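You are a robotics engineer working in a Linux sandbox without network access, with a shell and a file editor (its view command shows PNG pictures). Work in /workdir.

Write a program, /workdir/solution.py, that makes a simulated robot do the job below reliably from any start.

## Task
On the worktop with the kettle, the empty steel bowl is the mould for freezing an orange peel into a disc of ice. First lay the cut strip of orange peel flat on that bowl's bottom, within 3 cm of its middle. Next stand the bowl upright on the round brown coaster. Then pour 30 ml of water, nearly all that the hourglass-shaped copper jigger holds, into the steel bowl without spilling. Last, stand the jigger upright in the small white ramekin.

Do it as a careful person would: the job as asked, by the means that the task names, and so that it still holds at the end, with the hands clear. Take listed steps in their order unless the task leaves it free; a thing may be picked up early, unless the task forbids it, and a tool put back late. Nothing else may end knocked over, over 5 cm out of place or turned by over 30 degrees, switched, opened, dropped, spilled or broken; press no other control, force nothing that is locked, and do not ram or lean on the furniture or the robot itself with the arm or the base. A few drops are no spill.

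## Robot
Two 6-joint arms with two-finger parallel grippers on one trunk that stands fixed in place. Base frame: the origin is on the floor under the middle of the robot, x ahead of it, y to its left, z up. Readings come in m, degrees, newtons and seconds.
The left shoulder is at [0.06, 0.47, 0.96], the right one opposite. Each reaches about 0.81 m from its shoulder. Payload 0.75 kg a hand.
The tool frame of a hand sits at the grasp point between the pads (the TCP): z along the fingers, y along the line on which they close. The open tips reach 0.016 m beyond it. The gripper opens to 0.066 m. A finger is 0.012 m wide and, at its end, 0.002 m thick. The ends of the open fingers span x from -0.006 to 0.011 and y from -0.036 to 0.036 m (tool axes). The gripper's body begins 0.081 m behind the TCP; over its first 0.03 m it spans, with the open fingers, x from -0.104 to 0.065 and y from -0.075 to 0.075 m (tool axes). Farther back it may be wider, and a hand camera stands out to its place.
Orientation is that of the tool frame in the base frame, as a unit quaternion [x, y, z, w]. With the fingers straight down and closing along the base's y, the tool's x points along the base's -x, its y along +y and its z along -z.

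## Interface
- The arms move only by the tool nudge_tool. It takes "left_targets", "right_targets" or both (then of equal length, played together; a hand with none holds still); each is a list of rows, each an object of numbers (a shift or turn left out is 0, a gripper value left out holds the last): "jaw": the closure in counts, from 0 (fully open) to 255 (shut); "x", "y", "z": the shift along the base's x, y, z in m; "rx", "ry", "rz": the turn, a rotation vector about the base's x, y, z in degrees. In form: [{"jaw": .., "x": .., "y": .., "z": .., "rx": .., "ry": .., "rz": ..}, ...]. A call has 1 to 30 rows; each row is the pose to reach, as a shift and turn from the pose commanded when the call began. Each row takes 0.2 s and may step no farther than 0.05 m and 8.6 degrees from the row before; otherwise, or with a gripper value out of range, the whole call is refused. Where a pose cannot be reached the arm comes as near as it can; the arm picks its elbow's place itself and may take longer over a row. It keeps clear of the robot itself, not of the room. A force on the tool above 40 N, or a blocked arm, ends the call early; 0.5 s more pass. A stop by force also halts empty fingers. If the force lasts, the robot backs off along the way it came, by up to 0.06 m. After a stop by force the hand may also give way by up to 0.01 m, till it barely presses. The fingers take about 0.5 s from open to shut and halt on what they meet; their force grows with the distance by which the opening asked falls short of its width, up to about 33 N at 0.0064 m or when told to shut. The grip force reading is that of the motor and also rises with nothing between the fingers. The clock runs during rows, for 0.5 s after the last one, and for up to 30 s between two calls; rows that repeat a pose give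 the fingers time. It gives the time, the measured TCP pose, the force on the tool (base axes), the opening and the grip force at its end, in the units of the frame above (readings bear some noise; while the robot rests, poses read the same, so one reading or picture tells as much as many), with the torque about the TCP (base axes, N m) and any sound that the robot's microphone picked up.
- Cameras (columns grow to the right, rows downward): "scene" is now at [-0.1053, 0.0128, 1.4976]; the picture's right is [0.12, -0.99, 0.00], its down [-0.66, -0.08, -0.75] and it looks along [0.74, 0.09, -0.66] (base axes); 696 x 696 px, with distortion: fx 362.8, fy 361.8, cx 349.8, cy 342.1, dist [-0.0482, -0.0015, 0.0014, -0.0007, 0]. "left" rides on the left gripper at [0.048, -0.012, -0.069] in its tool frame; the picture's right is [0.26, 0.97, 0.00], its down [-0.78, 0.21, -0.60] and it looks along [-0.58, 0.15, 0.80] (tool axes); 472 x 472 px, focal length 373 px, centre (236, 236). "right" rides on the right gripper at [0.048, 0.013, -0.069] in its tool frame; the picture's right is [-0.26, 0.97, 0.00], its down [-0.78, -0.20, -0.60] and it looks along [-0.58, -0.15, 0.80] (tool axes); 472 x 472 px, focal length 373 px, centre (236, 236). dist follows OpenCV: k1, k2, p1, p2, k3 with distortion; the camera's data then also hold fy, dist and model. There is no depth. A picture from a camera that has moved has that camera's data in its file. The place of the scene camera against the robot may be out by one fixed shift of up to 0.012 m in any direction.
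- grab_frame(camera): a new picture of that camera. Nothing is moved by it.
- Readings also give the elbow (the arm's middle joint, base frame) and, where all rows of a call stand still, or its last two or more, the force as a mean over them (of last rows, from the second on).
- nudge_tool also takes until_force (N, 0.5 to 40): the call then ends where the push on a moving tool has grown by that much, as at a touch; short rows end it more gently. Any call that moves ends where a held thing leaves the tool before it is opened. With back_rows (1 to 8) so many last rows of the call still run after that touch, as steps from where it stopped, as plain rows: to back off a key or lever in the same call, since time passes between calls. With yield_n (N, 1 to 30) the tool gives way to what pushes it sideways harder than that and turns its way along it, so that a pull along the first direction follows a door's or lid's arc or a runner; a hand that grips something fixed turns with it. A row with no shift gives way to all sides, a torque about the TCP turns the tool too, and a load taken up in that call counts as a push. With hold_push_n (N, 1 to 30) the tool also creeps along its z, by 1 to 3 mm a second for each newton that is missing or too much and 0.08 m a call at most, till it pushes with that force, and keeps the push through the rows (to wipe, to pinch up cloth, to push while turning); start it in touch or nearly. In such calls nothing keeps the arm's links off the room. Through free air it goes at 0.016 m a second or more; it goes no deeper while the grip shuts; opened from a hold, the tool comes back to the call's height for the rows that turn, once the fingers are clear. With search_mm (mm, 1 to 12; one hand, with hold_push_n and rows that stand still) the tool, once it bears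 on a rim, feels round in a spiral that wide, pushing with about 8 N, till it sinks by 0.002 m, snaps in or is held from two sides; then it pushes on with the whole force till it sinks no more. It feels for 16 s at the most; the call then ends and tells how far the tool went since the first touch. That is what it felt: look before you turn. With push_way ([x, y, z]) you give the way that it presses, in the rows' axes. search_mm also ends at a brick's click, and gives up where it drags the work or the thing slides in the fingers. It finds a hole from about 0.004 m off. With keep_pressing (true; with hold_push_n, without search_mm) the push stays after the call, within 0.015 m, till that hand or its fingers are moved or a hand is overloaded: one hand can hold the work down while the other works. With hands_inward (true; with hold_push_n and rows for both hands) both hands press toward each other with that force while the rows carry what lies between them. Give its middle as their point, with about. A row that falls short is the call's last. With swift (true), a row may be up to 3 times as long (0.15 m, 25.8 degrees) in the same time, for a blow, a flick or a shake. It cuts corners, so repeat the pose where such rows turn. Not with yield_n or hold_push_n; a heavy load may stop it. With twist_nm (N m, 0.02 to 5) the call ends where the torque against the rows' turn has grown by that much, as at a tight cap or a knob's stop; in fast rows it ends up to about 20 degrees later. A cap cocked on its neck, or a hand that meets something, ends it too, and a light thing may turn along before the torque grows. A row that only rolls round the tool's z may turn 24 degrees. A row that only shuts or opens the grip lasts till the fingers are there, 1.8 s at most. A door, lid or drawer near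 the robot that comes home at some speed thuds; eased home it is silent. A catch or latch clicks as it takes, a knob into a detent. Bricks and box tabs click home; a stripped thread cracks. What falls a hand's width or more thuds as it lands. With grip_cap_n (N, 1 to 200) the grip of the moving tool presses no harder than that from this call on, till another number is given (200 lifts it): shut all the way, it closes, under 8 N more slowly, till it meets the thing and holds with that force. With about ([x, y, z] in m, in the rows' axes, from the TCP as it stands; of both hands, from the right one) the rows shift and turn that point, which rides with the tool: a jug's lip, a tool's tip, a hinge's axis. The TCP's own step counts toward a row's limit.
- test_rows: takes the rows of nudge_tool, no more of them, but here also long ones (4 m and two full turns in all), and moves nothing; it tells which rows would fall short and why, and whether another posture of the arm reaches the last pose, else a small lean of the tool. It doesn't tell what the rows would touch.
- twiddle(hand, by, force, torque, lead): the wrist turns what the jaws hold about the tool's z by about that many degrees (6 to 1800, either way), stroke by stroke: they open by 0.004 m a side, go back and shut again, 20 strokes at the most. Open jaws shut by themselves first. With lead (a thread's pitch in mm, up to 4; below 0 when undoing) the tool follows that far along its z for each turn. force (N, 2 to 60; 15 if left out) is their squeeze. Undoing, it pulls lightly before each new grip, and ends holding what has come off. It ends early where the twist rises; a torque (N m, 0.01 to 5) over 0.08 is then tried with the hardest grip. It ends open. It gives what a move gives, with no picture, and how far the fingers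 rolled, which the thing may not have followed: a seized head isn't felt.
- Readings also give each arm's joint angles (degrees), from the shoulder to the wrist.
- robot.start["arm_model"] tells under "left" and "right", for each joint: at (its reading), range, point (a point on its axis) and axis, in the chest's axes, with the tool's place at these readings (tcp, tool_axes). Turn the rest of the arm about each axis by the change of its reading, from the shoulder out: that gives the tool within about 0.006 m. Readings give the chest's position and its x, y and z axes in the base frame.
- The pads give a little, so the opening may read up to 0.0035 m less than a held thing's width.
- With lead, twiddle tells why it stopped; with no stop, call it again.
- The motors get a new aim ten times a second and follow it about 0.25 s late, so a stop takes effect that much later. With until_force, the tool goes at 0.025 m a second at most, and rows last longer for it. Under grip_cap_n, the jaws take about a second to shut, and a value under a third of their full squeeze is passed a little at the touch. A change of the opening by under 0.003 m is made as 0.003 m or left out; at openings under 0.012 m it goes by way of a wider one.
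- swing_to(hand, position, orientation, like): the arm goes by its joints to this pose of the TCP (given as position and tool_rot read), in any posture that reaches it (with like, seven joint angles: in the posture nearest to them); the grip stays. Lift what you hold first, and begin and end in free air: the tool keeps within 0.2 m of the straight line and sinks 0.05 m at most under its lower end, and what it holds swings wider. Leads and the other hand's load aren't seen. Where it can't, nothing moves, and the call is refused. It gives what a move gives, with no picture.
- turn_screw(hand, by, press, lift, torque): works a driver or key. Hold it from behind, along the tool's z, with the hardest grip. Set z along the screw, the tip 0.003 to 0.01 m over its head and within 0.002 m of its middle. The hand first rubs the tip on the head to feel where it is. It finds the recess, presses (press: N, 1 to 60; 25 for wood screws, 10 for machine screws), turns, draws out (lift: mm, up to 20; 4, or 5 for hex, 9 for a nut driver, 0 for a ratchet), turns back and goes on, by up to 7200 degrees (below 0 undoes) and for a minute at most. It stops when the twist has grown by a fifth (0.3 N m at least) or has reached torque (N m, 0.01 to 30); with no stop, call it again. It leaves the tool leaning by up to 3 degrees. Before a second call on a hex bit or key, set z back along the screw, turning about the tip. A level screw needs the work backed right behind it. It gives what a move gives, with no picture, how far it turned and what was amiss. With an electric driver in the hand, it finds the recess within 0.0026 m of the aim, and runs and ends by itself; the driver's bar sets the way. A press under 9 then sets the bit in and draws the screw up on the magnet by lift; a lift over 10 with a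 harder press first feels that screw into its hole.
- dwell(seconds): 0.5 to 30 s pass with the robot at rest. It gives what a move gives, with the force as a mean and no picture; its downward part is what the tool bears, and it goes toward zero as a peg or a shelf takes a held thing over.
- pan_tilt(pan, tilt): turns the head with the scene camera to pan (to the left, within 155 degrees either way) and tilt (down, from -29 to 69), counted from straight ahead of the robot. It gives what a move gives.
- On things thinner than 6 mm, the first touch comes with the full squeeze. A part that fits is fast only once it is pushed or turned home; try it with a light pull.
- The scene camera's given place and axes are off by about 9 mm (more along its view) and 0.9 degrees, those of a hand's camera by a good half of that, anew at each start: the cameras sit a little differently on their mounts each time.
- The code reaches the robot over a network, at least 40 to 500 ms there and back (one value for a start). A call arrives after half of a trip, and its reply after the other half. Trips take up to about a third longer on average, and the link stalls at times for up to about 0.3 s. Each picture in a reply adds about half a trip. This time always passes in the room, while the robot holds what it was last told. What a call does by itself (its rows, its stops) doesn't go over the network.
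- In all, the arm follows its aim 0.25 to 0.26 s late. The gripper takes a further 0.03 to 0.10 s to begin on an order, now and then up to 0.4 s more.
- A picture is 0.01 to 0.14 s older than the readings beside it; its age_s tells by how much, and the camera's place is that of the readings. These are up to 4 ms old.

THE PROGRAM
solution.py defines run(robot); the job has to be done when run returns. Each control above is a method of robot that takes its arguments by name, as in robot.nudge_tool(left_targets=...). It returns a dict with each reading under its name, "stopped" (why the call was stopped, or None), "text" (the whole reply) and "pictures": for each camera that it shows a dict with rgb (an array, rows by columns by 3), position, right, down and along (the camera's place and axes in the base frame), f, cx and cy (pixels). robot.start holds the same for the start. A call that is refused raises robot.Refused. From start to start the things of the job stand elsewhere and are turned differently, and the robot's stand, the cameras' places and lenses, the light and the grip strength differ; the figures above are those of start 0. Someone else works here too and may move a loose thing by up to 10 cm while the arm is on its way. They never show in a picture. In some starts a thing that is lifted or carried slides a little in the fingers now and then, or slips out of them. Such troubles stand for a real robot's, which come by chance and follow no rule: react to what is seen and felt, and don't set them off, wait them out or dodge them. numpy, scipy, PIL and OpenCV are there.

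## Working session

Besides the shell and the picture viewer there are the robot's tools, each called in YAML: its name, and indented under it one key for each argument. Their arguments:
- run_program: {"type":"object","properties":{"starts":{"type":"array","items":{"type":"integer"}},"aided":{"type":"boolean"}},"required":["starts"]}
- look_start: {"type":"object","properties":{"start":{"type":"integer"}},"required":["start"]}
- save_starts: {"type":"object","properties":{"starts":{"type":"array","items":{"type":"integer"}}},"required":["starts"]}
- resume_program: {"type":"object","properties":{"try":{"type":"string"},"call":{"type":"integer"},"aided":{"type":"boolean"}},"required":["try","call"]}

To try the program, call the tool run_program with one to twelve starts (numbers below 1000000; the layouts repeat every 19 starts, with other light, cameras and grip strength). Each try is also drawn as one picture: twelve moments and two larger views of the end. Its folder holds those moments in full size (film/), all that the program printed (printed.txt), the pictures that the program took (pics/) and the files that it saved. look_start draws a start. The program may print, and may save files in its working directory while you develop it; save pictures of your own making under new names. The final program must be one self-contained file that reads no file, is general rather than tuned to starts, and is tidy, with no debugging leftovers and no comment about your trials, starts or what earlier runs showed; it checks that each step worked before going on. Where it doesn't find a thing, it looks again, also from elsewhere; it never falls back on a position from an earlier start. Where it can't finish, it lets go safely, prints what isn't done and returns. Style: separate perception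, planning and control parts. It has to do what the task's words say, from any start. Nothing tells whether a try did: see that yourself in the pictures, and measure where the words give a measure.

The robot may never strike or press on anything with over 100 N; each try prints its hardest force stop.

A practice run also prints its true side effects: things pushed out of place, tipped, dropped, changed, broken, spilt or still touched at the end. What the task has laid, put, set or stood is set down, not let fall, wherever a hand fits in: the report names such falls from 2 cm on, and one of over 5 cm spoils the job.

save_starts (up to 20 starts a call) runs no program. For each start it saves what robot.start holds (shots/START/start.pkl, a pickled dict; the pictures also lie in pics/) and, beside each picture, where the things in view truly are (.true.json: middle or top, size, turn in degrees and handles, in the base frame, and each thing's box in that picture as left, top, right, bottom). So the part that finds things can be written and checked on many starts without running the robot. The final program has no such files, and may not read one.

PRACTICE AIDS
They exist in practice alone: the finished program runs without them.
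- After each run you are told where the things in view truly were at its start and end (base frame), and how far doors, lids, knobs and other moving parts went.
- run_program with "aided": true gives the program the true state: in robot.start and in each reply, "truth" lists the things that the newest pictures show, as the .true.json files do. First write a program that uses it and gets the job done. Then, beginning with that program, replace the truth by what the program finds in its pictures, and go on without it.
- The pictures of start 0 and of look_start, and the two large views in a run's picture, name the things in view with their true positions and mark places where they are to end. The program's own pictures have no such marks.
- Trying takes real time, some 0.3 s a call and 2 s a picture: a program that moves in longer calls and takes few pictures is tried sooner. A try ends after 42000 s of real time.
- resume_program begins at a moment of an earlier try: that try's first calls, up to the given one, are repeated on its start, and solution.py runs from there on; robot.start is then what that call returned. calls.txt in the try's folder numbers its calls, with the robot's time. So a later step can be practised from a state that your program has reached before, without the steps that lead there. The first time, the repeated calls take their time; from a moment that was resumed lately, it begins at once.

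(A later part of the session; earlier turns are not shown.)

```bash
cd /workdir && cat src/f_job.py
```

```text
# ======================================================================================================
# The job
# ======================================================================================================

POUR = 30.0             # ml
CLINGING = 6.5          # ml that stay in a briefly tilted jigger beyond what its shape holds
FILLS = POUR / np.array([1, 0.82, 0.7])     # ml of which POUR is "nearly all": the least, the likeliest, the most
PEEL_BENDS = 0.8, 0.72  # the peel is held by its own spring, bent to this share of its width: at first, at last
LIGHT_GRIP = 7          # N
GENTLY = 0.0032         # m a row by which the fingers let go
POUR_PACE = 0.014       # m a row: the jigger empties in about four seconds
ATTEMPTS = 8


def need(plan, what):
    if plan is None:
        raise Trouble("there is no reachable and clear pose to " + what)
    return plan.poses


def pouring_tilt(water):
    """Tilt at which a jigger that holds so many ml gives POUR."""
    return tilt_to_keep(max(water - POUR - CLINGING, 0.1)) + np.clip(POUR + CLINGING - water - 1, 0, 3)


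class Job:
    def __init__(self, robot):
        self.link, self.world = Link(robot), World()
        self.eyes = Eyes(self.link, self.world)
        self.arms = {side: Arm(self.link, self.world, side) for side in SHOULDERS}
        self.taken_at, self.peel_picks = {}, 0
        self.jigger_arm, self.water, self.poured = None, None, False

    # ---- looking ----

    def sees(self, camera, name):
        return name in self.eyes.look(camera, name)[1]

    def turn_head(self, pan, tilt):
        if np.abs(np.subtract(self.link.readings["head pan, tilt"], (pan, tilt))).max() > 1:
            self.link.call("pan_tilt", pan=pan, tilt=tilt)
            self.world.head_moved()

    def free_arms(self):
        return [arm for arm in self.arms.values() if not arm.load]

    def rest(self, *arms):
        for arm in arms:
            if arm.load:
                arm.travel(need(arm.planner.aside(arm.load, arm.joints), "hold the %s aside" % arm.load.name)[0])
            else:
                arm.travel(arm.planner.rest())

    def look_from(self, arm, point, distance, pitch, *wanted):
        """Points a hand's camera at a place and looks; returns the View and the names of the things seen."""
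        arm.set_jaws(OPEN)
        plan = arm.planner.view_of(point, distance, pitch, self.eyes.mounts[arm.side], arm.joints)
        if plan:
            arm.travel(plan.poses[0])
        return self.eyes.look(arm.side, *wanted)

    def find(self, name):
        """Looks for a thing from ever more places until it is seen."""
        if self.sees("scene", name):
            return
        self.rest(*self.arms.values())
        if self.sees("scene", name):
            return
        spots = [at_height((0.48, y), TOP) for y in (0.1, -0.15, 0.33, -0.33)]
        spots[:0] = [self.world.foot(thing) for thing in (name, "bowl")[:1 + (name == "peel")]
                     if thing in self.world.known]
        for spot in spots:
            arm = min(self.free_arms(), key=lambda free: gap(SHOULDERS[free.side], spot))
            found = name in self.look_from(arm, spot, 0.3, 85, name)[1]
            self.rest(arm)
            if found:
                return
            self.world.known.discard(name)
            if self.sees("scene", name):
                return
        for pan in (25, -25):
            self.turn_head(pan, 42)
            found = self.sees("scene", name)
            self.turn_head(0, 45)
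            if found:
                return
        raise Trouble("the %s is not to be seen" % name)

    def survey(self):
        """Clears the view, finds all things, and lets each hand's camera learn how its arm really stands."""
        self.turn_head(0, 45)
        self.eyes.look("scene", "jigger")
        for arm in self.arms.values():
            self.eyes.look(arm.side)
            self.rest(arm)
        self.world.known.clear()
        self.eyes.view("scene").spot_fixtures()
        self.eyes.look("scene", *THINGS)
        for name in THINGS:
            if name not in self.world.known:
                self.find(name)

    def get_bearings(self, arm, *names):
        """A look from afar with the wall's tiles in view, which tells the errors of the joints."""
        middle = np.mean([self.world.foot(name) for name in names], axis=0)
        self.look_from(arm, middle + UP * 0.06, 0.36, 62, *names)

    def close_in(self, arm, name, plan, what, roughly=False):
        """Goes to the first pose of a plan and looks again, until the thing is where the plan has it."""
        go = arm.dash if roughly else arm.travel
        for _ in range(5):
            if name not in self.world.known:
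                self.find(name)
            go(need(plan(), what)[0])
            seen = self.sees("scene", name)
            if not (seen and roughly):
                seen |= self.sees(arm.side, name)
            if not seen:
                before = self.world.foot(name)
                self.find(name)
                if gap(before, self.world.foot(name)) > 0.01:
                    continue
                go(need(plan(), what)[0])
            poses = need(plan(), what)
            if arm.is_near(poses[0]):
                return poses
        raise Trouble("the %s does not stay in its place" % name)

    def shift_of(self, name, *cameras):
        """Looks at a thing once more, just before a hand gets to it; returns by how much its place has changed."""
        before = self.world.foot(name)
        for camera in cameras:
            self.eyes.look(camera, name)
        shift = self.world.foot(name) - before
        if np.linalg.norm(shift) > 0.012:
            raise Trouble("the %s has been moved" % name)
        return shift

    # ---- taking and letting go ----

    def holds(self, arm, name):
        if name == "peel":
            return self.eyes.peel_between_fingers(arm.side)
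        least, most = HELD_WIDTHS[name]
        return least < arm.width < most

    def take(self, arm, name, rise):
        """Lifts what the closed fingers hold, and checks that it comes along."""
        if not self.holds(arm, name):
            raise Trouble("the fingers missed the " + name)
        hold = hold_for(arm.pose, self.world.foot(name))
        if name != "bowl":
            hold = hold.shifted([0, -(hold.p + hold.R[:, 2] * JIGGER_GRIP * (name == "jigger"))[1], 0])
        self.world.loads[arm.side], self.taken_at[arm.side] = Load(name, hold), arm.pose
        self.world.known.discard(name)
        self.world.arm_moved(arm.side, 15)
        lifted = arm.pose.shifted(UP * rise)
        try:
            arm.glide(lifted, 0.004)
        except Halted:
            self.check_hold(arm)
            arm.glide(lifted, 0.004)
        self.check_hold(arm)

    def check_hold(self, arm):
        if not self.holds(arm, arm.load.name):
            raise Trouble("the %s has slipped from the fingers" % arm.load.name)

    def forget_load(self, arm):
        self.world.put(arm.load.name, (arm.pose @ arm.load.pose).p, 0.02)
        self.world.loads[arm.side] = None

    def let_go(self, arm, back):
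        """Opens the fingers, and draws them back along their length."""
        name = arm.load.name
        self.forget_load(arm)
        if name == "jigger":
            raised = arm.pose.shifted(UP * 0.012)
            arm.open_and_sweep([arm.width + 0.005, JIGGER_OPENING, JIGGER_OPENING],
                               [raised, arm.planner.drawn_back(raised, back)], CALM)
        else:
            arm.set_jaws(PEEL_OPENING if name == "peel" else 0.025, step=GENTLY)
            arm.glide(arm.planner.drawn_back(arm.pose, back), 0.008, 0.6 * CALM)

    def recover(self):
        """Brings each hand clear of the things after a step went wrong."""
        for arm in self.arms.values():
            if arm.load and not self.holds(arm, arm.load.name):
                self.forget_load(arm)
            pose = arm.pose
            if arm.load:
                arm.glide(pose.shifted(UP * np.clip(TOP + 0.06 - (pose @ arm.load.pose).p[2], 0, 0.04)), 0.006)
            elif pose.p[2] < TOP + 0.09:
                arm.set_jaws(max(arm.width + 0.012, 0.046), step=GENTLY)
                arm.glide(pose.shifted(UP * 0.01), 0.004)
                arm.glide(arm.planner.drawn_back(arm.pose, 0.065), 0.008)

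    def put_back(self, arm):
        """Sets what the hand holds down where it was taken from."""
        spot = self.taken_at[arm.side]
        arm.travel(spot.shifted(UP * 0.03))
        arm.lower(spot, 0.008)
        self.let_go(arm, 0.07)

    def empty_hands(self, but):
        for arm in self.arms.values():
            if arm.load and arm.load.name != but:
                self.put_back(arm)

    # ---- the peel ----

    def peel_lies_right(self, within=0.02):
        return {"peel", "bowl"} <= self.world.known and gap(self.world.foot("peel"), self.world.foot("bowl")) < within

    def pick_peel(self, arm, plan):
        arm.set_jaws(PEEL_OPENING)
        over, grasp = self.close_in(arm, "peel", lambda: plan(arm.joints), "take the peel")
        arm.glide(over.towards(grasp, 0.3), 0.004)
        grasp = grasp.shifted(self.shift_of("peel", arm.side))
        arm.glide(grasp.shifted(UP * 0.012), 0.0025)
        if arm.lower(grasp, 0.01):
            self.note_touch(arm, grasp.p[2])
        self.peel_picks += 1
        with suppress(Halted):      # the robot takes a peel that bends for a lost one
            arm.set_jaws(np.interp(self.peel_picks, (2, 4), PEEL_BENDS) * self.world.peel_width, LIGHT_GRIP)
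        self.take(arm, "peel", 0.025)

    def note_touch(self, arm, z):
        """Tells the World that the TCP is at height z, unless that is far from what it holds."""
        read, keys = joints_for(arm.side, self.link.pose(arm.side)), [arm.side + " joints", arm.side + " slop"]

        def misses(state):
            return (tool_pose(arm.side, read + self.world.joint_errors(arm.side, state)).p[2:] - z) / 0.002

        if self.world.surprise(keys, misses) < 3:
            self.world.correct(keys, misses)

    def roll_peel(self, arm):
        poses = need(arm.planner.peel_roll(arm.joints), "turn the peel over")
        arm.travel(poses[0])
        self.eyes.look("scene")
        self.check_hold(arm)
        arm.sweep(poses[1:4], CALM, 4)
        arm.settle(poses[3], 0.003)
        with suppress(Halted):      # the robot takes a peel that turns in the fingers for a lost one
            arm.sweep(poses[4:], SLOW, 3)
        self.world.loads[arm.side], self.peel_picks = None, 0
        self.world.put("peel", arm.pose.to_outer(UP * TIP), 0.02)
        arm.set_jaws(PEEL_OPENING, step=GENTLY)
        arm.glide(arm.pose.shifted(UP * 0.06), 0.008, CALM)

    def turn_peel(self):
        """Turns the peel skin side up, so that it will rest on its edge and not rock in the water."""
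        arm = self.arms["left"]
        if not arm.load:
            if self.taken_at:
                self.find("peel")
            self.get_bearings(arm, "peel", "bowl", "coaster")
            self.look_at_peel(arm)
            if self.world.skin_up or self.peel_lies_right(SHAPES["bowl"].radius):
                return
            self.pick_peel(arm, arm.planner.peel_pick_aslant)
        self.roll_peel(arm)
        self.look_at_peel(arm)
        if not self.world.skin_up:
            raise Trouble("the peel has not turned over")

    def look_at_peel(self, arm):
        if "peel" not in self.look_from(arm, self.world.foot("peel"), 0.21, 85, "peel")[1]:
            self.find("peel")
            self.look_from(arm, self.world.foot("peel"), 0.21, 85, "peel")

    def set_peel_down(self, arm):
        over, lay = self.close_in(arm, "bowl", lambda: arm.planner.peel_lay(arm.load, arm.joints), "lay the peel")
        self.check_hold(arm)
        arm.glide(over, 0.004)
        arm.glide(lay.shifted(UP * 0.014), 0.003)
        lay = lay.shifted(self.shift_of("bowl", "scene"))
        if arm.lower(lay.shifted(UP * 0.004), 0.0):
            arm.glide(arm.pose.shifted(UP * 0.002), 0.003)
        self.let_go(arm, 0.075)

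    def slide_peel(self, arm):
        """Draws a peel that lies off the middle of the bowl there, under the fingertips."""
        arm.set_jaws(OPEN)
        _, touch, middle = self.close_in(arm, "peel", lambda: arm.planner.peel_slide(arm.joints), "slide the peel")
        arm.set_jaws(SLIDE_OPENING)
        arm.glide(touch.shifted(UP * 0.014), 0.003)
        arm.lower(touch, 0.008)
        arm.follow(arm.planner.straight(arm.joints, Pose(at_height(middle.p, touch.p[2] - 0.003), middle.R)), SLOW, 3)
        for name in ("bowl", "peel"):
            self.world.put(name, self.world.foot("bowl"), 0.015)
        arm.glide(middle.shifted(UP * 0.07), 0.008)

    def lay_peel(self):
        arm = self.arms["left"]
        if not arm.load:
            if not self.sees(arm.side, "peel"):
                self.find("peel")
            if self.peel_lies_right():
                return
        if not arm.load and self.peel_lies_right(SHAPES["bowl"].radius):
            self.slide_peel(arm)
        else:
            if not arm.load:
                self.look_at_peel(arm)
                self.pick_peel(arm, arm.planner.peel_pick)
            self.set_peel_down(arm)
        if not (self.sees(arm.side, "peel")
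                or "peel" in self.look_from(arm, self.world.foot("bowl"), 0.22, 88, "peel", "bowl")[1]):
            self.find("peel")
        if not self.peel_lies_right():
            raise Trouble("the peel does not lie in the middle of the bowl")

    # ---- the bowl ----

    def bowl_stands_right(self, within=0.014):
        return ({"bowl", "coaster"} <= self.world.known
                and gap(self.world.foot("bowl"), self.world.foot("coaster")) < within)

    def pick_bowl(self, arm):
        arm.set_jaws(BOWL_OPENING)
        over, grasp = self.close_in(arm, "bowl", lambda: arm.planner.bowl_pick(arm.joints), "take the bowl")
        arm.glide(over.towards(grasp, 0.35), 0.003)
        grasp = grasp.shifted(self.shift_of("bowl", arm.side))
        arm.glide(grasp)
        arm.set_jaws(0, LIGHT_GRIP)
        arm.set_jaws(0)
        self.world.known.discard("peel")
        self.take(arm, "bowl", 0.03)

    def stand_bowl(self):
        arm = self.arms["left"]
        self.empty_hands(but="bowl")
        if not arm.load:
            self.find("bowl")
            if self.bowl_stands_right():
                return
            self.pick_bowl(arm)
        for _ in range(4):
            self.eyes.look("scene", "coaster")
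            over, stand, _ = need(arm.planner.bowl_stand(arm.load, arm.joints), "stand the bowl on the coaster")
            if arm.pose.apart(over)[0] < 0.012:
                break
            arm.travel(over)
            self.check_hold(arm)
        arm.glide(stand.shifted(UP * 0.016), 0.002)
        arm.lower(stand, 0.002)
        self.let_go(arm, 0.055)
        self.eyes.look(arm.side, "bowl")
        self.look_from(arm, self.world.foot("bowl"), 0.26, 88, "bowl", "peel")
        self.rest(arm)
        if "bowl" not in self.eyes.look("scene", "bowl", "coaster")[1]:
            self.find("bowl")
        if not self.bowl_stands_right():
            raise Trouble("the bowl does not stand on the middle of the coaster")

    # ---- the jigger ----

    def choose_jigger_arm(self, tilt):
        plans = {side: arm.planner.jigger_pick(arm.joints, tilt) for side, arm in self.arms.items()}
        costs = {side: plan.cost + 8 * (side == "left") for side, plan in plans.items() if plan}
        if not costs:
            raise Trouble("neither arm can work the jigger")
        arm = self.arms[min(costs, key=costs.get)]
        self.rest(*(other for other in self.arms.values() if other is not arm))
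        return arm

    def measure_water(self, arm):
        """Millilitres in the jigger, from the water's line on its wall."""
        amounts = []
        lowest, highest = water_line(FILLS[0]), water_line(FILLS[-1])
        for pitch, distance in ((88, 0.15), (80, 0.13), (96, 0.14), (72, 0.15), (84, 0.17)):
            mouth = self.world.foot("jigger") + UP * (JIGGER.height - 0.02)
            view, seen = self.look_from(arm, mouth, distance, pitch, "jigger")
            height = "jigger" in seen and water_height(view.picture, view.sightings["jigger"].pose, lowest, highest)
            amounts += [water_in_jigger(height)] if height else []
            if len(amounts) > 1 and np.diff(sorted(amounts)).min() < 1.5:
                break
        return float(np.median(amounts if len(amounts) > 1 else amounts + [FILLS[1]]))

    def pick_jigger(self, tilt):
        self.find("jigger")
        arm = self.jigger_arm = self.choose_jigger_arm(tilt)
        self.get_bearings(arm, "jigger", "ramekin")
        if tilt and not self.water:
            self.water = self.measure_water(arm)
        arm.set_jaws(JIGGER_OPENING)
        before, near, grasp = self.close_in(arm, "jigger", lambda: arm.planner.jigger_pick(arm.joints, tilt),
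                                            "take the jigger")
        arm.glide(before, 0.004)
        arm.glide(near, 0.003)
        grasp = grasp.shifted(self.shift_of("jigger", arm.side))
        arm.glide(grasp)
        arm.glide(grasp.shifted(self.shift_of("jigger", arm.side)))
        arm.set_jaws(0, LIGHT_GRIP)
        arm.set_jaws(0)
        self.take(arm, "jigger", 0.02)
        self.eyes.look(arm.side)

    def tilt_through(self, arm, stations, pace, stride):
        """Carries the jigger through these poses of its own, however it sits in the fingers by now."""
        tools = [station @ facing(arm.load.pose).inverse() for station in stations]
        arm.follow(np.array([arm.joints] + [joints_for(arm.side, tool) for tool in tools]), pace, stride)
        self.check_hold(arm)
        return tools[-1]

    def pour_water(self):
        if self.poured:
            return
        if not (self.jigger_arm and self.jigger_arm.load):
            if "peel" in self.world.known and not self.peel_lies_right(0.026):
                self.lay_peel()
            self.stand_bowl()
            self.pick_jigger(pouring_tilt(self.water or FILLS[1]))
        arm, tilt = self.jigger_arm, pouring_tilt(self.water)
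        poses = self.close_in(arm, "bowl", lambda: arm.planner.pour(arm.load, arm.joints, tilt), "pour")
        if not self.bowl_stands_right(0.022):
            self.put_back(arm)
            raise Trouble("the bowl no longer stands on the coaster")
        course = [pose @ facing(arm.load.pose) for pose in poses]
        dry = 1 + int(np.clip(tilt_to_keep(self.water) - 8, 0, 32) / tilt * (len(course) - 1))
        arm.settle(self.tilt_through(arm, course[:dry], CALM, 6), 0.004)
        try:
            shift = self.shift_of("bowl", arm.side, "scene")
        except Trouble:
            self.tilt_through(arm, course[:1], CALM, 6)
            raise
        course = [station.shifted(shift) for station in course]
        way_on = arm.planner.way_on(arm.load, [station @ facing(arm.load.pose).inverse() for station in course])
        self.tilt_through(arm, course[dry:], POUR_PACE, 24)
        for _ in range(3):
            if arm.load_tilt > tilt - 2:
                break
            self.tilt_through(arm, course[-1:], SLOW, 24)
        self.poured = arm.load_tilt > tilt - 4
        if not self.poured:
            self.tilt_through(arm, course[::-1], CALM, 24)
            raise Trouble("the jigger was not tilted far enough")
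        arm.follow(np.vstack([arm.joints, way_on]), QUICK)

    def jigger_stands_right(self):
        return ({"jigger", "ramekin"} <= self.world.known
                and gap(self.world.foot("jigger"), self.world.foot("ramekin")) < 0.033)

    def stand_jigger(self):
        if not (self.jigger_arm and self.jigger_arm.load):
            self.find("jigger")
            if self.jigger_stands_right():
                return
            self.pick_jigger(None)
        arm = self.jigger_arm
        over, stand, _ = self.close_in(arm, "ramekin", lambda: arm.planner.jigger_stand(arm.load, arm.joints),
                                       "stand the jigger in the ramekin", roughly=True)
        self.check_hold(arm)
        arm.sweep([over.shifted(UP * -0.01), stand], 0.6 * CALM)
        for _ in range(3):
            if arm.pose.p[2] > stand.p[2] + 0.006:
                arm.sweep([stand], SLOW)
        if arm.pose.p[2] > stand.p[2] + 0.012:
            raise Trouble("the jigger has not gone down to the ramekin's floor")
        self.let_go(arm, 0.1)
        if not self.sees(arm.side, "jigger"):
            self.find("jigger")
        if not self.jigger_stands_right():
            raise Trouble("the jigger does not stand in the ramekin")

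    # ---- the whole ----

    def attempt(self, *steps):
        """Does these steps, with a few tries; returns None, or else why the last try failed."""
        reasons = []
        for _ in range(ATTEMPTS):
            try:
                if reasons:
                    self.recover()
                if len(reasons) > 1 and reasons[-1] == reasons[-2]:     # a new hold may do better
                    self.empty_hands(but=None)
                for step in steps:
                    step()
                return None
            except Trouble as trouble:
                reasons.append(str(trouble))
                print("Trouble:", trouble)
        return reasons[-1]

    def run(self):
        steps = [("find the things", self.survey),
                 ("turn the peel over", lambda: self.attempt(self.turn_peel)),      # the job goes on without it
                 ("lay the peel in the bowl", self.lay_peel),
                 ("stand the bowl on the coaster", self.stand_bowl),
                 ("pour the water", self.pour_water),
                 ("stand the jigger in the ramekin", self.stand_jigger)]
        for number, (_, step) in enumerate(steps):
            reason = self.attempt(step)
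            if reason:
                self.attempt(self.recover, lambda: self.empty_hands(but=None), lambda: self.rest(*self.free_arms()))
                print("Not done: %s (%s)." % (", ".join(task for task, _ in steps[number:]), reason))
                return
        print("Done.")


def run(robot):
    Job(robot).run()
```

```bash
cd /workdir && cat src/a_head.py src/e_arm.py
```

```text
"""Peel into the steel bowl, bowl onto the coaster, 30 ml from the jigger into the bowl, jigger into the ramekin.

The left hand moves the peel and the bowl; the jigger is worked by the hand that reaches it better.
Lengths are in m, angles in degrees and positions in the base frame, unless a docstring says otherwise.

Parts:  geometry -> perception (Picture, Shape, World, View, Eyes) -> planning (Planner)
        -> control (Link, Arm) -> the job (Job).
"""
import itertools
from collections import namedtuple
from contextlib import suppress

import cv2
import numpy as np
from scipy.ndimage import gaussian_filter1d, map_coordinates, maximum_filter
from scipy.optimize import least_squares
from scipy.spatial.transform import Rotation

TOP = 0.91              # height of the worktop
UP = np.array([0.0, 0.0, 1.0])
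OPEN = 0.066            # widest opening of a gripper
TIP = 0.016             # the fingertips reach this far beyond the TCP


class Trouble(Exception):
    """A step cannot be finished."""


class Halted(Trouble):
    """The robot has ended a move early."""


# ======================================================================================================
# Geometry
# ======================================================================================================

def unit(v):
    v = np.asarray(v, float)
    return v / np.maximum(np.linalg.norm(v, axis=-1, keepdims=True), 1e-12)


def turn(rotvec):
    """Rotation matrix of a rotation vector in degrees."""
    return Rotation.from_rotvec(rotvec, degrees=True).as_matrix()


def rotvec(matrix):
    return Rotation.from_matrix(matrix).as_rotvec(degrees=True)


def heading(v):
    return np.degrees(np.arctan2(v[1], v[0]))


def level(azimuth):
    """Level unit vector with that heading."""
    return np.array([np.cos(np.radians(azimuth)), np.sin(np.radians(azimuth)), 0.0])


def at_height(point, z):
    return np.array([point[0], point[1], z])


def gap(a, b):
    """Level distance of two points."""
    return float(np.hypot(a[0] - b[0], a[1] - b[1]))


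def angle_between(a, b):
    return float(np.degrees(np.arccos(np.clip(unit(a) @ unit(b), -1, 1))))


def aligning(a, b):
    """The smallest rotation that takes direction a to direction b."""
    return turn(unit(np.cross(a, b)) * angle_between(a, b))


def pointing(azimuth, pitch):
    """Tool axes with the fingers along `azimuth`, `pitch` below level, and closing level."""
    return about_z(azimuth) @ about_y(90 + pitch)


class Pose(namedtuple("Pose", "p R")):
    """A place p and axes R (as columns)."""

    def __matmul__(self, other):
        return Pose(self.p + self.R @ other.p, self.R @ other.R)

    def inverse(self):
        return Pose(-self.R.T @ self.p, self.R.T)

    def to_outer(self, points):
        return np.asarray(points) @ self.R.T + self.p

    def to_inner(self, points):
        return (np.asarray(points) - self.p) @ self.R

    def shifted(self, by):
        return Pose(self.p + by, self.R)

    def towards(self, other, part):
        return Pose(self.p + (other.p - self.p) * part, turn(rotvec(other.R @ self.R.T) * part) @ self.R)

    def apart(self, other):
        """Distance and angle to another pose."""
        return np.linalg.norm(other.p - self.p), np.linalg.norm(rotvec(other.R @ self.R.T))


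def standing(foot):
    return Pose(np.asarray(foot, float), np.eye(3))


# ======================================================================================================
# The robot's build
# ======================================================================================================

SHOULDERS = {"left": np.array([0.06, 0.47, 0.96]), "right": np.array([0.06, -0.47, 0.96])}
UPPER_ARM, FOREARM, HAND, ELBOW_SET = 0.3059, 0.3, 0.1997, 11.27
JOINT_RANGE = np.array([[-170, 170], [-100, 66], [28, 172], [-168, 168], [13, 123], [-170, 170]])


def about_y(angle):
    c, s = np.cos(np.radians(angle)), np.sin(np.radians(angle))
    return np.array([[c, 0, s], [0, 1, 0], [-s, 0, c]])


def about_z(angle):
    c, s = np.cos(np.radians(angle)), np.sin(np.radians(angle))
    return np.array([[c, -s, 0], [s, c, 0], [0, 0, 1]])


def arm_chain(side, q):
    """Elbow, wrist and tool pose at the six joint angles q."""
    swing = about_z(q[0])
    forearm = swing @ about_y(q[1] + q[2])
    tool = forearm @ about_z(q[3]) @ about_y(q[4]) @ about_z(q[5])
    elbow = SHOULDERS[side] + UPPER_ARM * (swing @ about_y(q[1] + ELBOW_SET))[:, 2]
    wrist = elbow + FOREARM * forearm[:, 2]
    return elbow, wrist, Pose(wrist + HAND * tool[:, 2], tool)


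def tool_pose(side, q):
    return arm_chain(side, q)[2]


def joints_for(side, pose):
    """Joint angles with the elbow up; they lie outside JOINT_RANGE if the pose is out of reach."""
    wrist = pose.p - HAND * pose.R[:, 2] - SHOULDERS[side]
    bend = np.arccos(np.clip((wrist @ wrist - UPPER_ARM ** 2 - FOREARM ** 2) / (2 * UPPER_ARM * FOREARM), -1, 1))
    lean = (np.arctan2(np.hypot(*wrist[:2]), wrist[2])
            - np.arctan2(FOREARM * np.sin(bend), UPPER_ARM + FOREARM * np.cos(bend)))
    swing, lean, bend = heading(wrist), np.degrees(lean), np.degrees(bend)
    rest = (about_z(swing) @ about_y(lean + bend)).T @ pose.R
    roll = heading(rest[:, 2])
    rest = about_z(-roll) @ rest
    return np.array([swing, lean - ELBOW_SET, bend + ELBOW_SET, roll,
                     heading([rest[2, 2], rest[0, 2]]), heading([rest[1, 1], rest[1, 0]])])


def joint_room(q):
    """Least angle by which the joints stay inside their range."""
    return float(np.minimum(q - JOINT_RANGE[:, 0], JOINT_RANGE[:, 1] - q).min())


def box_points(*ranges):
    return np.array(list(itertools.product(*(np.linspace(a, b, int((b - a) / 0.025) + 2) for a, b in ranges))))


GRIPPER_PARTS = [box_points((-0.03, 0.03), (-0.075, 0.075), (-0.111, -0.081)),      # rail
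                 box_points((0.03, 0.068), (-0.033, 0.033), (-0.111, -0.062)),      # camera
                 box_points((-0.104, -0.03), (-0.03, 0.03), (-0.125, -0.081)),      # bracket
                 box_points((-0.04, 0.04), (-0.04, 0.04), (-0.21, -0.111))]         # motor


def finger_corners(width, side):
    """Corners of one finger in the tool frame: four at its tip, then four at its root."""
    inner = side * width / 2
    tip = [(x, inner + side * t, TIP) for x in (0.0075, -0.002) for t in (0, 0.002)]
    root = [(0.0205, inner, -0.05), (0.0205, inner + side * 0.0305, -0.05),
            (-0.0164, inner, -0.05), (-0.0164, inner + side * 0.0305, -0.05)]
    return np.array(tip + root)


def finger_points(width):
    fingers = [finger_corners(width, side) for side in (-1, 1)]
    return np.vstack([c[:4] + (c[4:] - c[:4]) * part for c in fingers for part in np.linspace(0, 1.25, 8)])


def link_points(start, end):
    """Points that wrap one link of an arm."""
    corners = 0.028 * np.array(list(itertools.product((-1, 1), repeat=3)))
    return (np.linspace(start, end, 7)[:, None] + corners).reshape(-1, 3)


# ======================================================================================================
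# Control
# ======================================================================================================

QUICK, BRISK, CALM, SLOW = 0.036, 0.026, 0.018, 0.007       # paces, in m a row
DEAD_BAND = np.array([0.12, 0.7, 0.35, 0.2, 0.3, 0.05])     # by so much a joint's aim must lead it against friction
FINEST = np.array([0.07, 0.07, 0.08, 0.25, 0.2, 0.4])       # no joint is turned back for less than this
HELD_WIDTHS = {"bowl": (0.0009, 0.015), "jigger": (0.015, 0.042)}


def jaw_rows(widths):
    return [{"jaw": float(np.clip(255 * (1 - width / OPEN), 0, 255))} for width in widths]


class Link:
    """Calls the robot and keeps its newest readings."""

    def __init__(self, robot):
        self.robot, self.readings = robot, robot.start

    def call(self, control, **arguments):
        try:
            reply = getattr(self.robot, control)(**arguments)
        except self.robot.Refused as refusal:
            raise Trouble("%s was refused: %s" % (control, refusal))
        if "left_position" in reply:
            self.readings = reply
        return reply

    def picture(self, camera):
        return self.call("grab_frame", camera=camera)["pictures"][camera]

    def pose(self, side):
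        return Pose(np.array(self.readings[side + "_position"]),
                    Rotation.from_quat(self.readings[side + "_tool_rot"]).as_matrix())

    def width(self, side):
        return self.readings[side + "_width"]


class Arm:
    """Moves one arm so that its true joint angles, as the World knows them, follow a path."""

    def __init__(self, link, world, side):
        self.link, self.world, self.side = link, world, side
        self.planner = Planner(world, side)
        self.queued = []        # rows for the fingers that go before the next move
        self._start_afresh()

    def _start_afresh(self):
        self.aim = joints_for(self.side, self.link.pose(self.side))
        self.lead = np.zeros(6)

    @property
    def joints(self):
        return joints_for(self.side, self.link.pose(self.side)) + self.world.joint_errors(self.side)

    @property
    def pose(self):
        return tool_pose(self.side, self.joints)

    @property
    def width(self):
        return self.link.width(self.side)

    @property
    def load(self):
        return self.world.loads[self.side]

    @property
    def load_tilt(self):
        return angle_between((self.pose @ self.load.pose).R[:, 2], UP)

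    def is_near(self, goal):
        return gap(self.pose.p, goal.p) < 0.018 and np.less(self.pose.apart(goal), (0.028, 12)).all()

    def _nudge(self, rows, **options):
        before, width = self.joints, self.width
        rows, self.queued = self.queued + rows, []
        reply = self.link.call("nudge_tool", **{self.side + "_targets": rows}, **options)
        self.world.arm_moved(self.side, np.abs(self.joints - before).max())
        if self.load and self.load.name == "jigger":        # its cone parts the fingers as it slides down
            slide = np.clip((self.width - width) / JIGGER_TAPER, -0.001, SAG)
            self.world.loads[self.side] = Load("jigger", self.load.pose.shifted(-slide * self.load.pose.R[:, 2]))
        if reply["stopped"] or any("out of reach" in key for key in reply):
            self._start_afresh()
        if reply["stopped"]:
            raise Halted("the %s arm was stopped: %s" % (self.side, reply["stopped"]))

    def _aim_along(self, aims):
        """Sends joint aims as rows of tool poses."""
        steps = [self.aim]
        for aim in aims:
            distance, angle = tool_pose(self.side, steps[-1]).apart(tool_pose(self.side, aim))
            steps.extend(np.linspace(steps[-1], aim, int(max(distance / 0.044, angle / 7.5)) + 2)[1:])
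        for first in range(1, len(steps), 30):
            origin, rows = tool_pose(self.side, self.aim), []
            for self.aim in steps[first:first + 30]:
                pose = tool_pose(self.side, self.aim)
                values = [*(pose.p - origin.p), *rotvec(pose.R @ origin.R.T)]
                rows.append(dict(zip(("x", "y", "z", "rx", "ry", "rz"), map(float, values))))
            self._nudge(rows)

    def _pass_through(self, stations):
        """One row for each of these joint angles, with each joint led against its friction."""
        turning_point, aims = self.joints, []
        offset = self.aim - self.lead - turning_point
        for q in stations:
            moving = np.abs(q - turning_point) > FINEST
            self.lead = np.where(moving, np.sign(q - turning_point) * DEAD_BAND, self.lead)
            turning_point = np.where(moving, q, turning_point)
            aims.append(q + offset + self.lead)
        self._aim_along(aims)

    def follow(self, path, pace, stride=24):
        """Goes along a path of joint angles, and makes up for the lag after every `stride` rows."""
        poses = [tool_pose(self.side, q) for q in path]
        lengths = [max(distance, angle / 170, np.abs(change).max() / 260) + 1e-9 for (distance, angle), change in
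                   zip((a.apart(b) for a, b in zip(poses, poses[1:])), np.diff(path, axis=0))]
        along = np.concatenate([[0], np.cumsum(lengths)])
        time = np.linspace(0, 1, int(along[-1] / pace) + 2)[1:]
        eased = (time - 0.07 * np.sin(2 * np.pi * time)) * along[-1]
        stations = np.column_stack([np.interp(eased, along, column) for column in np.transpose(path)])
        for chunk in np.array_split(stations, -(-len(stations) // stride)):
            self._pass_through(chunk)

    def settle(self, goal, tolerance):
        for _ in range(7):
            distance, angle = self.pose.apart(goal)
            if distance < tolerance and angle < 0.4 + 400 * tolerance:
                return
            self.follow(self.planner.swept(self.joints, goal), SLOW)
        if self.pose.apart(goal)[0] > 0.008 + tolerance:
            raise Trouble("the %s arm does not get to its place" % self.side)

    def glide(self, goal, tolerance=0.0018, pace=SLOW):
        """A short straight move close to things."""
        path = self.planner.straight(self.joints, goal)
        if joint_room(path[-1]) < -8 or np.abs(np.diff(path, axis=0)).max() > 25:
            raise Trouble("the %s arm cannot reach that far" % self.side)
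        self.follow(path, pace, stride=4)
        self.settle(goal, tolerance)

    def travel(self, goal, skip=()):
        """A move of any length round the things that are in the way."""
        for leg in self.planner.route(self.joints, goal, self.width, self.load, skip):
            if np.abs(leg[-1] - self.joints).max() > 0.5:
                self.follow(np.vstack([self.joints, leg[1:]]), CALM if self.load else BRISK, 10)
                self.settle(tool_pose(self.side, leg[-1]), 0.006)

    def sweep(self, poses, pace, stride=24):
        """Straight moves through these poses, without a stop."""
        path = [self.joints]
        for pose in poses:
            path.extend(self.planner.straight(path[-1], pose)[1:])
        self.follow(np.array(path), pace, stride)

    def dash(self, goal):
        """Like travel, in one go and less exactly, for a hand that has nothing to spill."""
        if not self.is_near(goal):
            self.follow(np.vstack(self.planner.route(self.joints, goal, self.width, self.load)), QUICK)

    def lower(self, goal, beyond):
        """Feels down to `goal`, and up to `beyond` further; tells whether it met something, and then rests on it."""
        step, held_back, free_offset = 0.003, 0.0, self.aim - self.lead - self.joints
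        for _ in range(60):
            z = self.pose.p[2]
            if z < goal.p[2] - beyond + 0.001:
                return False
            self._pass_through([joints_for(self.side, Pose(at_height(goal.p, z - step), goal.R))])
            missing = step - (z - self.pose.p[2])
            held_back = max(0.0, held_back + missing - 0.0007)
            if held_back == 0:
                free_offset = self.aim - self.lead - self.joints
            if held_back > np.interp(z - goal.p[2], (0.005, 0.015), (0.0035, 0.02)):     # joints stick at times
                break
        self.lead = np.zeros(6)
        self._aim_along([self.joints + free_offset])
        return True

    def set_jaws(self, width, force=200, step=OPEN):
        steps = max(1, int(abs(width - self.width) / step))
        self._nudge(jaw_rows([*np.linspace(self.width, width, steps + 1)[1:], width, width]), grip_cap_n=force)

    def open_and_sweep(self, widths, poses, pace):
        self.queued = jaw_rows(widths)
        self.sweep(poses, pace)
```

```bash
cd /workdir && cat src/d_plan.py
```

```text
# ======================================================================================================
# Planning
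# ======================================================================================================

JIGGER = SHAPES["jigger"]
MARGIN = 0.025          # clearance that is sought between a hand and other things
SAG = 0.01              # by so much a carried thing may slide down in the fingers
PEEL_OPENING, SLIDE_OPENING, BOWL_OPENING, JIGGER_OPENING = 0.066, 0.012, 0.04, 0.052
JIGGER_GRIP = 0.056     # height at which the jigger is gripped, just over its waist
JIGGER_WAIST = 0.024
JIGGER_TAPER = 0.336    # growth of its width with height there
THROW = 0.015           # the stream lands about so far ahead of the jigger's lip
POUR_STATIONS = 13
BOWL_BERTH = ((0.04, 0.06, 0.068, 0.094, 0.1), (0.02, 0.04, 0.067, 0.067, 0.008))     # least height by radius
# Rolling the peel over: the fingertips' way as (ahead of its last place, height, the fingers' pitch).
ROLL = ((0.075, 0.05, 88), (0.075, 0.05, 65), (0.075, 0.052, 42), (0.075, 0.05, 19),
        (0.045, 0.038, 24), (0.015, 0.026, 32), (0.0, 0.016, 40))
ROLL_GROUND = (np.arange(0.39, 0.6, 0.03), np.arange(0.0, 0.31, 0.03))               # x and y of places for it

Plan = namedtuple("Plan", "cost poses")


def water_in_jigger(height, tilt=0.0):
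    """Millilitres in the jigger when the water meets its lowest wall `height` over the foot."""
    step = 0.0002
    heights = np.arange(JIGGER_BOTTOM + step / 2, JIGGER.height, step)
    radii = JIGGER.radius_at(heights) - JIGGER_WALL
    shore = (heights - height) / np.tan(np.radians(max(tilt, 1e-3))) + JIGGER.radius_at(height) - JIGGER_WALL
    shore = np.clip(shore / radii, -1, 1)
    return 1e6 * step * float((radii ** 2 * (np.arccos(shore) - shore * np.sqrt(1 - shore ** 2))).sum())


def water_line(millilitres):
    """Height over the foot up to which so much water fills the upright jigger."""
    heights = np.linspace(JIGGER_BOTTOM, JIGGER.height, 40)
    return float(np.interp(millilitres, [water_in_jigger(height) for height in heights], heights))


def tilt_to_keep(millilitres):
    """Tilt at which the jigger pours out all but so much."""
    tilts = np.arange(85.0, 20.0, -0.5)
    return float(np.interp(millilitres, [water_in_jigger(JIGGER.height, tilt) + 1e-6 * (90 - tilt)
                                         for tilt in tilts], tilts))


def load_points(load):
    if load is None:
        return np.zeros((0, 3))
    if load.name == "peel":
        return load.pose.to_outer(Shape.circle(-0.008, 0.032, 12))
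    return load.pose.to_outer(SHAPES[load.name].surface(16))


def hold_for(tool, foot):
    """Pose in the tool frame of a thing that stands upright at `foot`."""
    return tool.inverse() @ standing(foot)


def facing(hold):
    """The same hold of a round thing, with its x axis turned the way that the fingers point."""
    return Pose(hold.p, hold.R @ about_z(heading(hold.R[2])))


def pouring_course(hold, tilt, way):
    """Tool poses in the bowl's frame that tilt the jigger towards the heading `way`, and the lip's mean height.

    They begin well over the rim; the stream lands in the middle, from as low as the jigger and the hand allow.
    """
    body = np.vstack(GRIPPER_PARTS + [finger_points(JIGGER_WAIST)] + [hold.to_outer(
        Shape.circle(h, JIGGER.radius_at(h), 12)) for h in np.linspace(0, JIGGER.height, 13)])
    lip, tools, heights = -THROW * level(way), [], []
    angles = np.linspace(0, tilt, POUR_STATIONS)
    for angle in angles:
        R = turn(angle * level(way + 90))
        tools.append(Pose(lip - R @ (JIGGER.radius * level(way) + JIGGER.height * UP), R) @ hold.inverse())
        points = tools[-1].to_outer(body)
        heights.append((np.interp(np.hypot(points[:, 0], points[:, 1]), *BOWL_BERTH) - points[:, 2]).max())
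    heights[0] = SHAPES["bowl"].height + MARGIN + SAG + JIGGER.height
    for k in range(1, len(angles)):
        heights[k] = max(heights[k:] + [heights[k - 1] - 0.003 * angles[1]])
    course = [tool.shifted(UP * height) for tool, height in zip(tools, heights)]
    return course, np.mean(heights[len(angles) // 2:])


class Planner:
    """Chooses poses and paths for one arm, clear of what the World holds."""

    def __init__(self, world, side):
        self.world, self.side = world, side

    def bearing(self, point):
        return heading(point - SHOULDERS[self.side])

    def _obstacles(self, skip):
        things = [(self.world.foot(name), SHAPES[name].radius, SHAPES[name].height)
                  for name in self.world.known if name not in skip and name in ("bowl", "jigger", "ramekin")]
        rows = [(*foot[:2], radius, foot[2] + height) for foot, radius, height in
                things + list(self.world.fixtures.values())]
        return np.array(rows).reshape(-1, 4)

    def _gauge(self, width, load, skip, floor):
        """A function that gives the clearance of the arm at some joint angles."""
        hand = np.vstack(GRIPPER_PARTS + [finger_points(width), load_points(load)])
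        x, y, radius, top = self._obstacles(skip).T

        def clearance(q):
            elbow, wrist, tool = arm_chain(self.side, q)
            points = np.vstack([tool.to_outer(hand), link_points(elbow, wrist)])
            beside = np.hypot(points[:, :1] - x, points[:, 1:2] - y) - radius
            above = points[:, 2:] - top
            apart = np.where((beside > 0) & (above > 0), np.hypot(beside, above), np.maximum(beside, above))
            return min(apart.min(initial=1), points[:, 2].min() - floor)

        return clearance

    def _best(self, options, now, width, load=None, skip=(), extra=None):
        """The cheapest of the options (cost, poses) that is in reach and clear, or None."""
        clearance, best = self._gauge(width, load, skip, TOP - MARGIN), None
        for cost, poses in sorted(options, key=lambda option: option[0]):
            if best and cost >= best.cost:
                break
            joints = np.array([joints_for(self.side, pose) for pose in poses])
            room = joint_room(joints)
            if room < 0 or np.abs(np.diff(joints, axis=0)).max(initial=0) > 60:
                continue
            cost += 0.3 * max(0, 10 - room) + 0.012 * np.abs(joints[0] - now).sum()
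            if best and cost >= best.cost:
                continue
            clear = min(clearance(q) for q in joints)
            cost += 300 * max(0, MARGIN - clear) + (extra(poses) if extra else 0)
            if clear > 0.002 and cost < (best.cost if best else 1e3):
                best = Plan(cost, poses)
        return best

    # ---- paths ----

    def straight(self, start, goal):
        """Joint angles along the straight line from the joint angles `start` to the pose `goal`."""
        first = tool_pose(self.side, start)
        distance, angle = first.apart(goal)
        parts = np.linspace(0, 1, int(max(distance / 0.012, angle / 4)) + 2)
        return np.array([start] + [joints_for(self.side, first.towards(goal, part)) for part in parts[1:]])

    def swept(self, start, goal):
        end = joints_for(self.side, goal)
        return np.linspace(start, end, int(np.abs(end - start).max() / 2.5) + 2)

    def _ways(self, start, goal, level_only):
        """Candidate paths as lists of legs, the lowest and shortest first."""
        first = tool_pose(self.side, start)
        low, aside = max(first.p[2], goal.p[2]), np.cross(UP, unit(goal.p - first.p))
        stations = [[]]
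        for rise in (0, 0.03, 0.06, 0.1, 0.15):
            ends = [Pose(at_height(pose.p, low + rise), pose.R) for pose in (first, goal)]
            stations += [ends, ends[:1], ends[1:]]
            stations += [[ends[0], ends[0].towards(ends[1], 0.5).shifted(aside * by), ends[1]]
                         for by in (0.05, -0.05, 0.11, -0.11)]
        for vias, kind in itertools.product(stations, (self.straight,) if level_only else (self.straight, self.swept)):
            legs, q = [], start
            for pose in vias + [goal]:
                legs.append(kind(q, pose))
                q = legs[-1][-1]
            yield legs

    def route(self, start, goal, width, load, skip=()):
        """Legs of joint angles that lead to `goal` clear of all things; a vessel stays level."""
        load = load and Load(load.name, load.pose.shifted(-SAG * load.pose.R[:, 2]))
        clearance = self._gauge(width, load, skip, TOP)
        ends = [start, joints_for(self.side, goal)]
        tight = [(tool_pose(self.side, q).p, clearance(q)) for q in ends]
        least_room = min(0, joint_room(np.array(ends))) - 2
        best, best_spare = None, -0.012
        for legs in self._ways(start, goal, load and load.name != "peel"):
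            path = np.vstack(legs)
            if joint_room(path) < least_room or np.abs(np.diff(path, axis=0)).max() > 20:
                continue
            spare = 1
            for q in path:
                here = tool_pose(self.side, q).p
                need = min([MARGIN] + [clear + 0.3 * np.linalg.norm(here - end) for end, clear in tight])
                spare = min(spare, clearance(q) - need)
                if spare <= best_spare:
                    break
            if spare > best_spare:
                best, best_spare = legs, spare
            if spare > -0.003:
                break
        if best is None:
            raise Trouble("there is no clear way for the %s arm" % self.side)
        return best

    # ---- poses ----

    def rest(self):
        return Pose(SHOULDERS[self.side] * [0, 1.06, 0] + [0.28, 0, TOP + 0.25], pointing(0, 88))

    def drawn_back(self, pose, by):
        """The pose that lies back along the fingers by that much, or as far as the arm reaches."""
        poses = [pose.shifted(-part * by * pose.R[:, 2]) for part in np.linspace(1, 0, 8)]
        return next((back for back in poses if joint_room(joints_for(self.side, back)) > -4), pose)

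    def aside(self, load, now):
        """A pose that keeps a load upright and the arm out of the scene camera's view of the things."""
        options = []
        for x, out, z, yaw in itertools.product((0.34, 0.42), (0.95, 0.8), (0.06, 0.14), range(0, 360, 20)):
            foot = np.array([x, out * SHOULDERS[self.side][1], TOP + z])
            options.append((10 * (x + z - out), [Pose(foot, about_z(yaw)) @ load.pose.inverse()]))
        return self._best(options, now, JIGGER_OPENING, load)

    def view_of(self, point, distance, pitch, mount, now):
        """A pose from which the hand's camera sees `point`, with the fingers about `pitch` below level."""
        target = mount.to_outer(unit([0, -0.15, 1]) * distance)
        options = []
        for more, swing, far in itertools.product((0, -10, -20, -30, 10), (0, 25, -25, 50, -50), (1, 1.25, 0.8)):
            R = pointing(self.bearing(point) + swing, pitch + more)
            pose = Pose(point - R @ (mount.p + (target - mount.p) * far), R)
            if pose.p[2] < TOP + 0.24:
                options.append((abs(more) / 5 + abs(swing) / 25 + 10 * abs(far - 1), [pose]))
        return self._best(options, now, OPEN)

    def _coaster_cost(self, poses):
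        """Cost of the gripper's body coming down near the coaster."""
        body = np.vstack([pose.to_outer(part) for pose in poses for part in GRIPPER_PARTS]) - self.world.foot("coaster")
        near = np.hypot(body[:, 0], body[:, 1]) < SHAPES["coaster"].radius + 0.015
        return 1000 * max(0, MARGIN - body[near, 2].min(initial=1))

    def peel_pick_aslant(self, now):
        """Poses over and at the peel, leaning so that the wrist can then stand it on its broad end and beyond."""
        foot, options = self.world.foot("peel"), []
        for lean, turned, flip in itertools.product((38, 33, 26, 18, 8), (0, 10, -10, 20, -20), (0, 180)):
            azimuth = self.world.peel_axis + turned + flip
            R = pointing(azimuth, 90 + lean)
            grasp = Pose(foot - TIP * R[:, 2] + UP * 0.001 + 0.01 * level(azimuth), R)
            options.append((38 - lean + abs(turned) / 2 + flip / 40, [grasp.shifted(UP * 0.05), grasp]))
        return self._best(options, now, PEEL_OPENING, None, (), self._coaster_cost)

    def _free_radius(self, point):
        """Distance from a point of the worktop to the nearest thing on it."""
        return min(gap(point, self.world.foot(name)) - SHAPES[name].radius - max(0, SHAPES[name].height - 0.06)
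                   for name in self.world.known - {"peel"})

    def peel_roll(self, now):
        """Poses that stand a peel which is held aslant on its end, and draw it over on to its other side."""
        options = []
        for x, y, swing in itertools.product(*ROLL_GROUND, (45, 60, 75, 90, 105, -45, -60, -75, -90, -105)):
            place = np.array([x, y, TOP])
            azimuth = self.bearing(place) + swing
            free = min(self._free_radius(place + ahead * level(azimuth)) for ahead in (-0.005, 0.05))
            if free > 0.035:
                axes = [pointing(azimuth, pitch) for _, _, pitch in ROLL]
                poses = [Pose(place + ahead * level(azimuth) + height * UP - TIP * R[:, 2], R)
                         for (ahead, height, _), R in zip(ROLL, axes)]
                way = gap(poses[0].p, tool_pose(self.side, now).p)
                options.append((10 * way + 2000 * max(0, 0.085 - free) ** 2, poses))
        return self._best(options, now, PEEL_OPENING, None, (), self._coaster_cost)

    def peel_pick(self, now):
        """Poses over and at the peel, leaning no more than its way into the bowl needs."""
        foot, options = self.world.foot("peel"), []
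        for lean, turned, flip in itertools.product((0, 10, -10, 20, -20, 30, -30), (0, 10, -10, 20, -20), (0, 180)):
            R = pointing(self.world.peel_axis + turned + flip, 90 + lean)
            grasp = Pose(foot - TIP * R[:, 2] + UP * 0.006 * abs(np.sin(np.radians(lean))), R)
            options.append((abs(lean) / 4 + abs(turned) / 3, [grasp.shifted(UP * 0.065), grasp]))
        onward = {}

        def laying(poses):
            key = round(poses[1].R[2, 0], 2)
            if key not in onward:
                onward[key] = self.peel_lay(Load("peel", hold_for(poses[1], foot)), now)
            return onward[key].cost if onward[key] else 500

        return self._best(options, now, PEEL_OPENING, None, (), laying)

    def _rim_cost(self, poses):
        """Cost of the gripper's body coming near the bowl's rim at the second of these poses."""
        body = poses[1].to_outer(np.vstack(GRIPPER_PARTS)) - self.world.foot("bowl")
        near_rim = np.abs(np.hypot(body[:, 0], body[:, 1]) - SHAPES["bowl"].radius) < 0.022
        spare = body[near_rim, 2].min(initial=1) - SHAPES["bowl"].height
        return 1e3 if spare < 0.003 else 400 * max(0, 0.015 - spare)

    def peel_lay(self, load, now):
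        """Poses over the bowl and with the peel on its bottom."""
        bottom = self.world.foot("bowl") + UP * FLOORS["bowl"]
        outward, options = level(self.bearing(bottom)), []
        for yaw, short, tip in itertools.product(range(0, 360, 15), (0, 0.008), (0, 10, 20)):
            peel = Pose(bottom - short * outward, turn(-tip * np.cross(UP, outward)) @ about_z(yaw))
            lay = peel.shifted(UP * 0.03 * np.sin(np.radians(tip))) @ load.pose.inverse()
            options.append((300 * short + tip, [lay.shifted(UP * 0.078), lay]))
        return self._best(options, now, PEEL_OPENING, load, ("bowl",), self._rim_cost)

    def peel_slide(self, now):
        """Poses over a peel that lies in the bowl, with the fingertips on it, and with it in the bowl's middle."""
        foot, options = self.world.foot("peel"), []
        way = at_height(self.world.foot("bowl") - foot, 0)
        for lean, swing in itertools.product((0, 10, 20, 30), range(-90, 91, 30)):
            R = turn(-lean * level(self.bearing(foot) + 90)) @ pointing(self.bearing(foot) + swing, 90)
            touch = Pose(foot + UP * 0.003 - TIP * R[:, 2], R)
            options.append((lean / 4 + 2 * abs(R[:, 1] @ unit(way)),
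                            [touch.shifted(UP * 0.07 + way / 2), touch, touch.shifted(way)]))
        return self._best(options, now, SLIDE_OPENING, None, ("bowl",), self._rim_cost)

    def bowl_pick(self, now):
        """Poses over and at the bowl's rim, at a place from which it can be stood on the coaster."""
        foot, options = self.world.foot("bowl"), []
        for swing, lean, flip in itertools.product(range(-100, 101, 20), (6, 14, 22, 30), (90, -90)):
            inward = level(self.bearing(foot) + swing)
            R = turn(-lean * np.cross(UP, inward)) @ pointing(heading(inward) + flip, 90)
            grasp = Pose(foot - 0.0785 * inward + UP * 0.047, R)
            options.append((abs(swing) / 25 + (lean - 6) / 3, [grasp.shifted(-0.055 * R[:, 2]), grasp]))
        onward = {}

        def standing_cost(poses):
            key = round(poses[1].R[2, 1], 2)
            if key not in onward:
                load = Load("bowl", hold_for(poses[1], foot))
                onward[key] = self.bowl_stand(load, joints_for(self.side, poses[1]))
            return onward[key].cost if onward[key] else 1e3

        return self._best(options, now, BOWL_OPENING, None, ("bowl",), standing_cost)

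    def bowl_stand(self, load, now):
        """Poses over the coaster, with the bowl on it, and clear of its rim again."""
        foot = self.world.foot("coaster") + UP * FLOORS["coaster"]
        for x, y, radius, _ in self._obstacles(("bowl",)):
            spare = gap(foot, (x, y)) - radius - SHAPES["bowl"].radius
            foot = foot + unit(foot - [x, y, foot[2]]) * np.clip(0.018 - spare, 0, 0.006)
        options = []
        for yaw in range(0, 360, 10):
            stand = Pose(foot, about_z(yaw)) @ load.pose.inverse()
            options.append((0, [stand.shifted(UP * 0.03), stand, stand.shifted(-0.05 * stand.R[:, 2])]))
        return self._best(options, now, BOWL_OPENING, load, ("bowl",))

    def jigger_pick(self, now, tilt):
        """Poses before and at the jigger, for a hold that allows pouring (unless tilt is None) and standing it."""
        foot, options = self.world.foot("jigger"), []
        for swing, pitch in itertools.product(range(-72, 73, 8), (32, 38, 26)):
            R = pointing(self.bearing(foot) + swing, pitch)
            grasp = Pose(foot + UP * JIGGER_GRIP + 0.002 * level(self.bearing(foot) + swing), R)
            options.append((abs(swing) / 25 + abs(pitch - 33) / 3,
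                            [grasp.shifted(-0.075 * R[:, 2]), grasp.shifted(-0.035 * R[:, 2]), grasp]))
        onward = {}

        def later_cost(poses):
            q = joints_for(self.side, poses[-1])
            key = (round(poses[-1].R[2, 2], 2), q[3] > 0)
            if key not in onward:
                load = Load("jigger", hold_for(poses[-1], foot))
                plans = [self.jigger_stand(load, q)] + ([self.pour(load, q, tilt)] if tilt else [])
                onward[key] = sum(plan.cost if plan else 1e3 for plan in plans)
            return onward[key]

        in_ramekin = self.world.floor_under("jigger") > TOP + FLOORS["coaster"]
        return self._best(options, now, JIGGER_OPENING, None, ("jigger", "ramekin")[:1 + in_ramekin], later_cost)

    def pour(self, load, now, tilt):
        """Poses from upright over the bowl to `tilt`, at even steps, that pour into its middle."""
        aim, hold, options = self.world.foot("bowl"), facing(load.pose), []
        for way in (30, 45, 60, 75, 90, -30, -45, -60, -75, -90):
            course, fall = pouring_course(hold, tilt, way)
            for swing in range(-96, 97, 8):
                frame = Pose(aim, about_z(self.bearing(aim) + swing))
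                options.append((abs(swing) / 40 + 400 * (fall - 0.08), [frame @ tool for tool in course]))
        return self._best(options, now, JIGGER_WAIST, load, ("bowl", "jigger"), self._stretch_cost)

    def _stretch_cost(self, poses):
        """Cost of a nearly straight elbow, at which the joints' friction reads as a force that stops the arm."""
        return 0.5 * max(0, 50 - min(joints_for(self.side, pose)[2] for pose in poses))

    def jigger_stand(self, load, now):
        """Poses over the ramekin, with the jigger in it, and drawn back from it."""
        foot = self.world.foot("ramekin") + UP * FLOORS["ramekin"]
        grip, bearing, options = facing(load.pose).inverse(), self.bearing(foot), []
        for swing, short in itertools.product(range(-72, 73, 8), (0, 0.006)):
            stand = Pose(foot - short * level(bearing), about_z(bearing + swing)) @ grip
            options.append((abs(swing) / 25 + 300 * short,
                            [stand.shifted(UP * 0.065), stand, stand.shifted(UP * 0.012 - 0.09 * stand.R[:, 2])]))
        return self._best(options, now, JIGGER_OPENING, None, ("jigger", "ramekin"), self._stretch_cost)

    def way_on(self, load, course):
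        """Joint angles that right the jigger after a pouring course, on the way to the ramekin if there is one."""
        back = [joints_for(self.side, pose.shifted(UP * 0.035)) for pose in course[-3:3:-1]]
        stand = "ramekin" in self.world.known and self.jigger_stand(load, back[-1])
        if stand:
            with suppress(Trouble):
                return np.vstack(back[:3] + self.route(back[3], stand.poses[0], JIGGER_WAIST, load))
        return np.array(back + [joints_for(self.side, course[0])])
```

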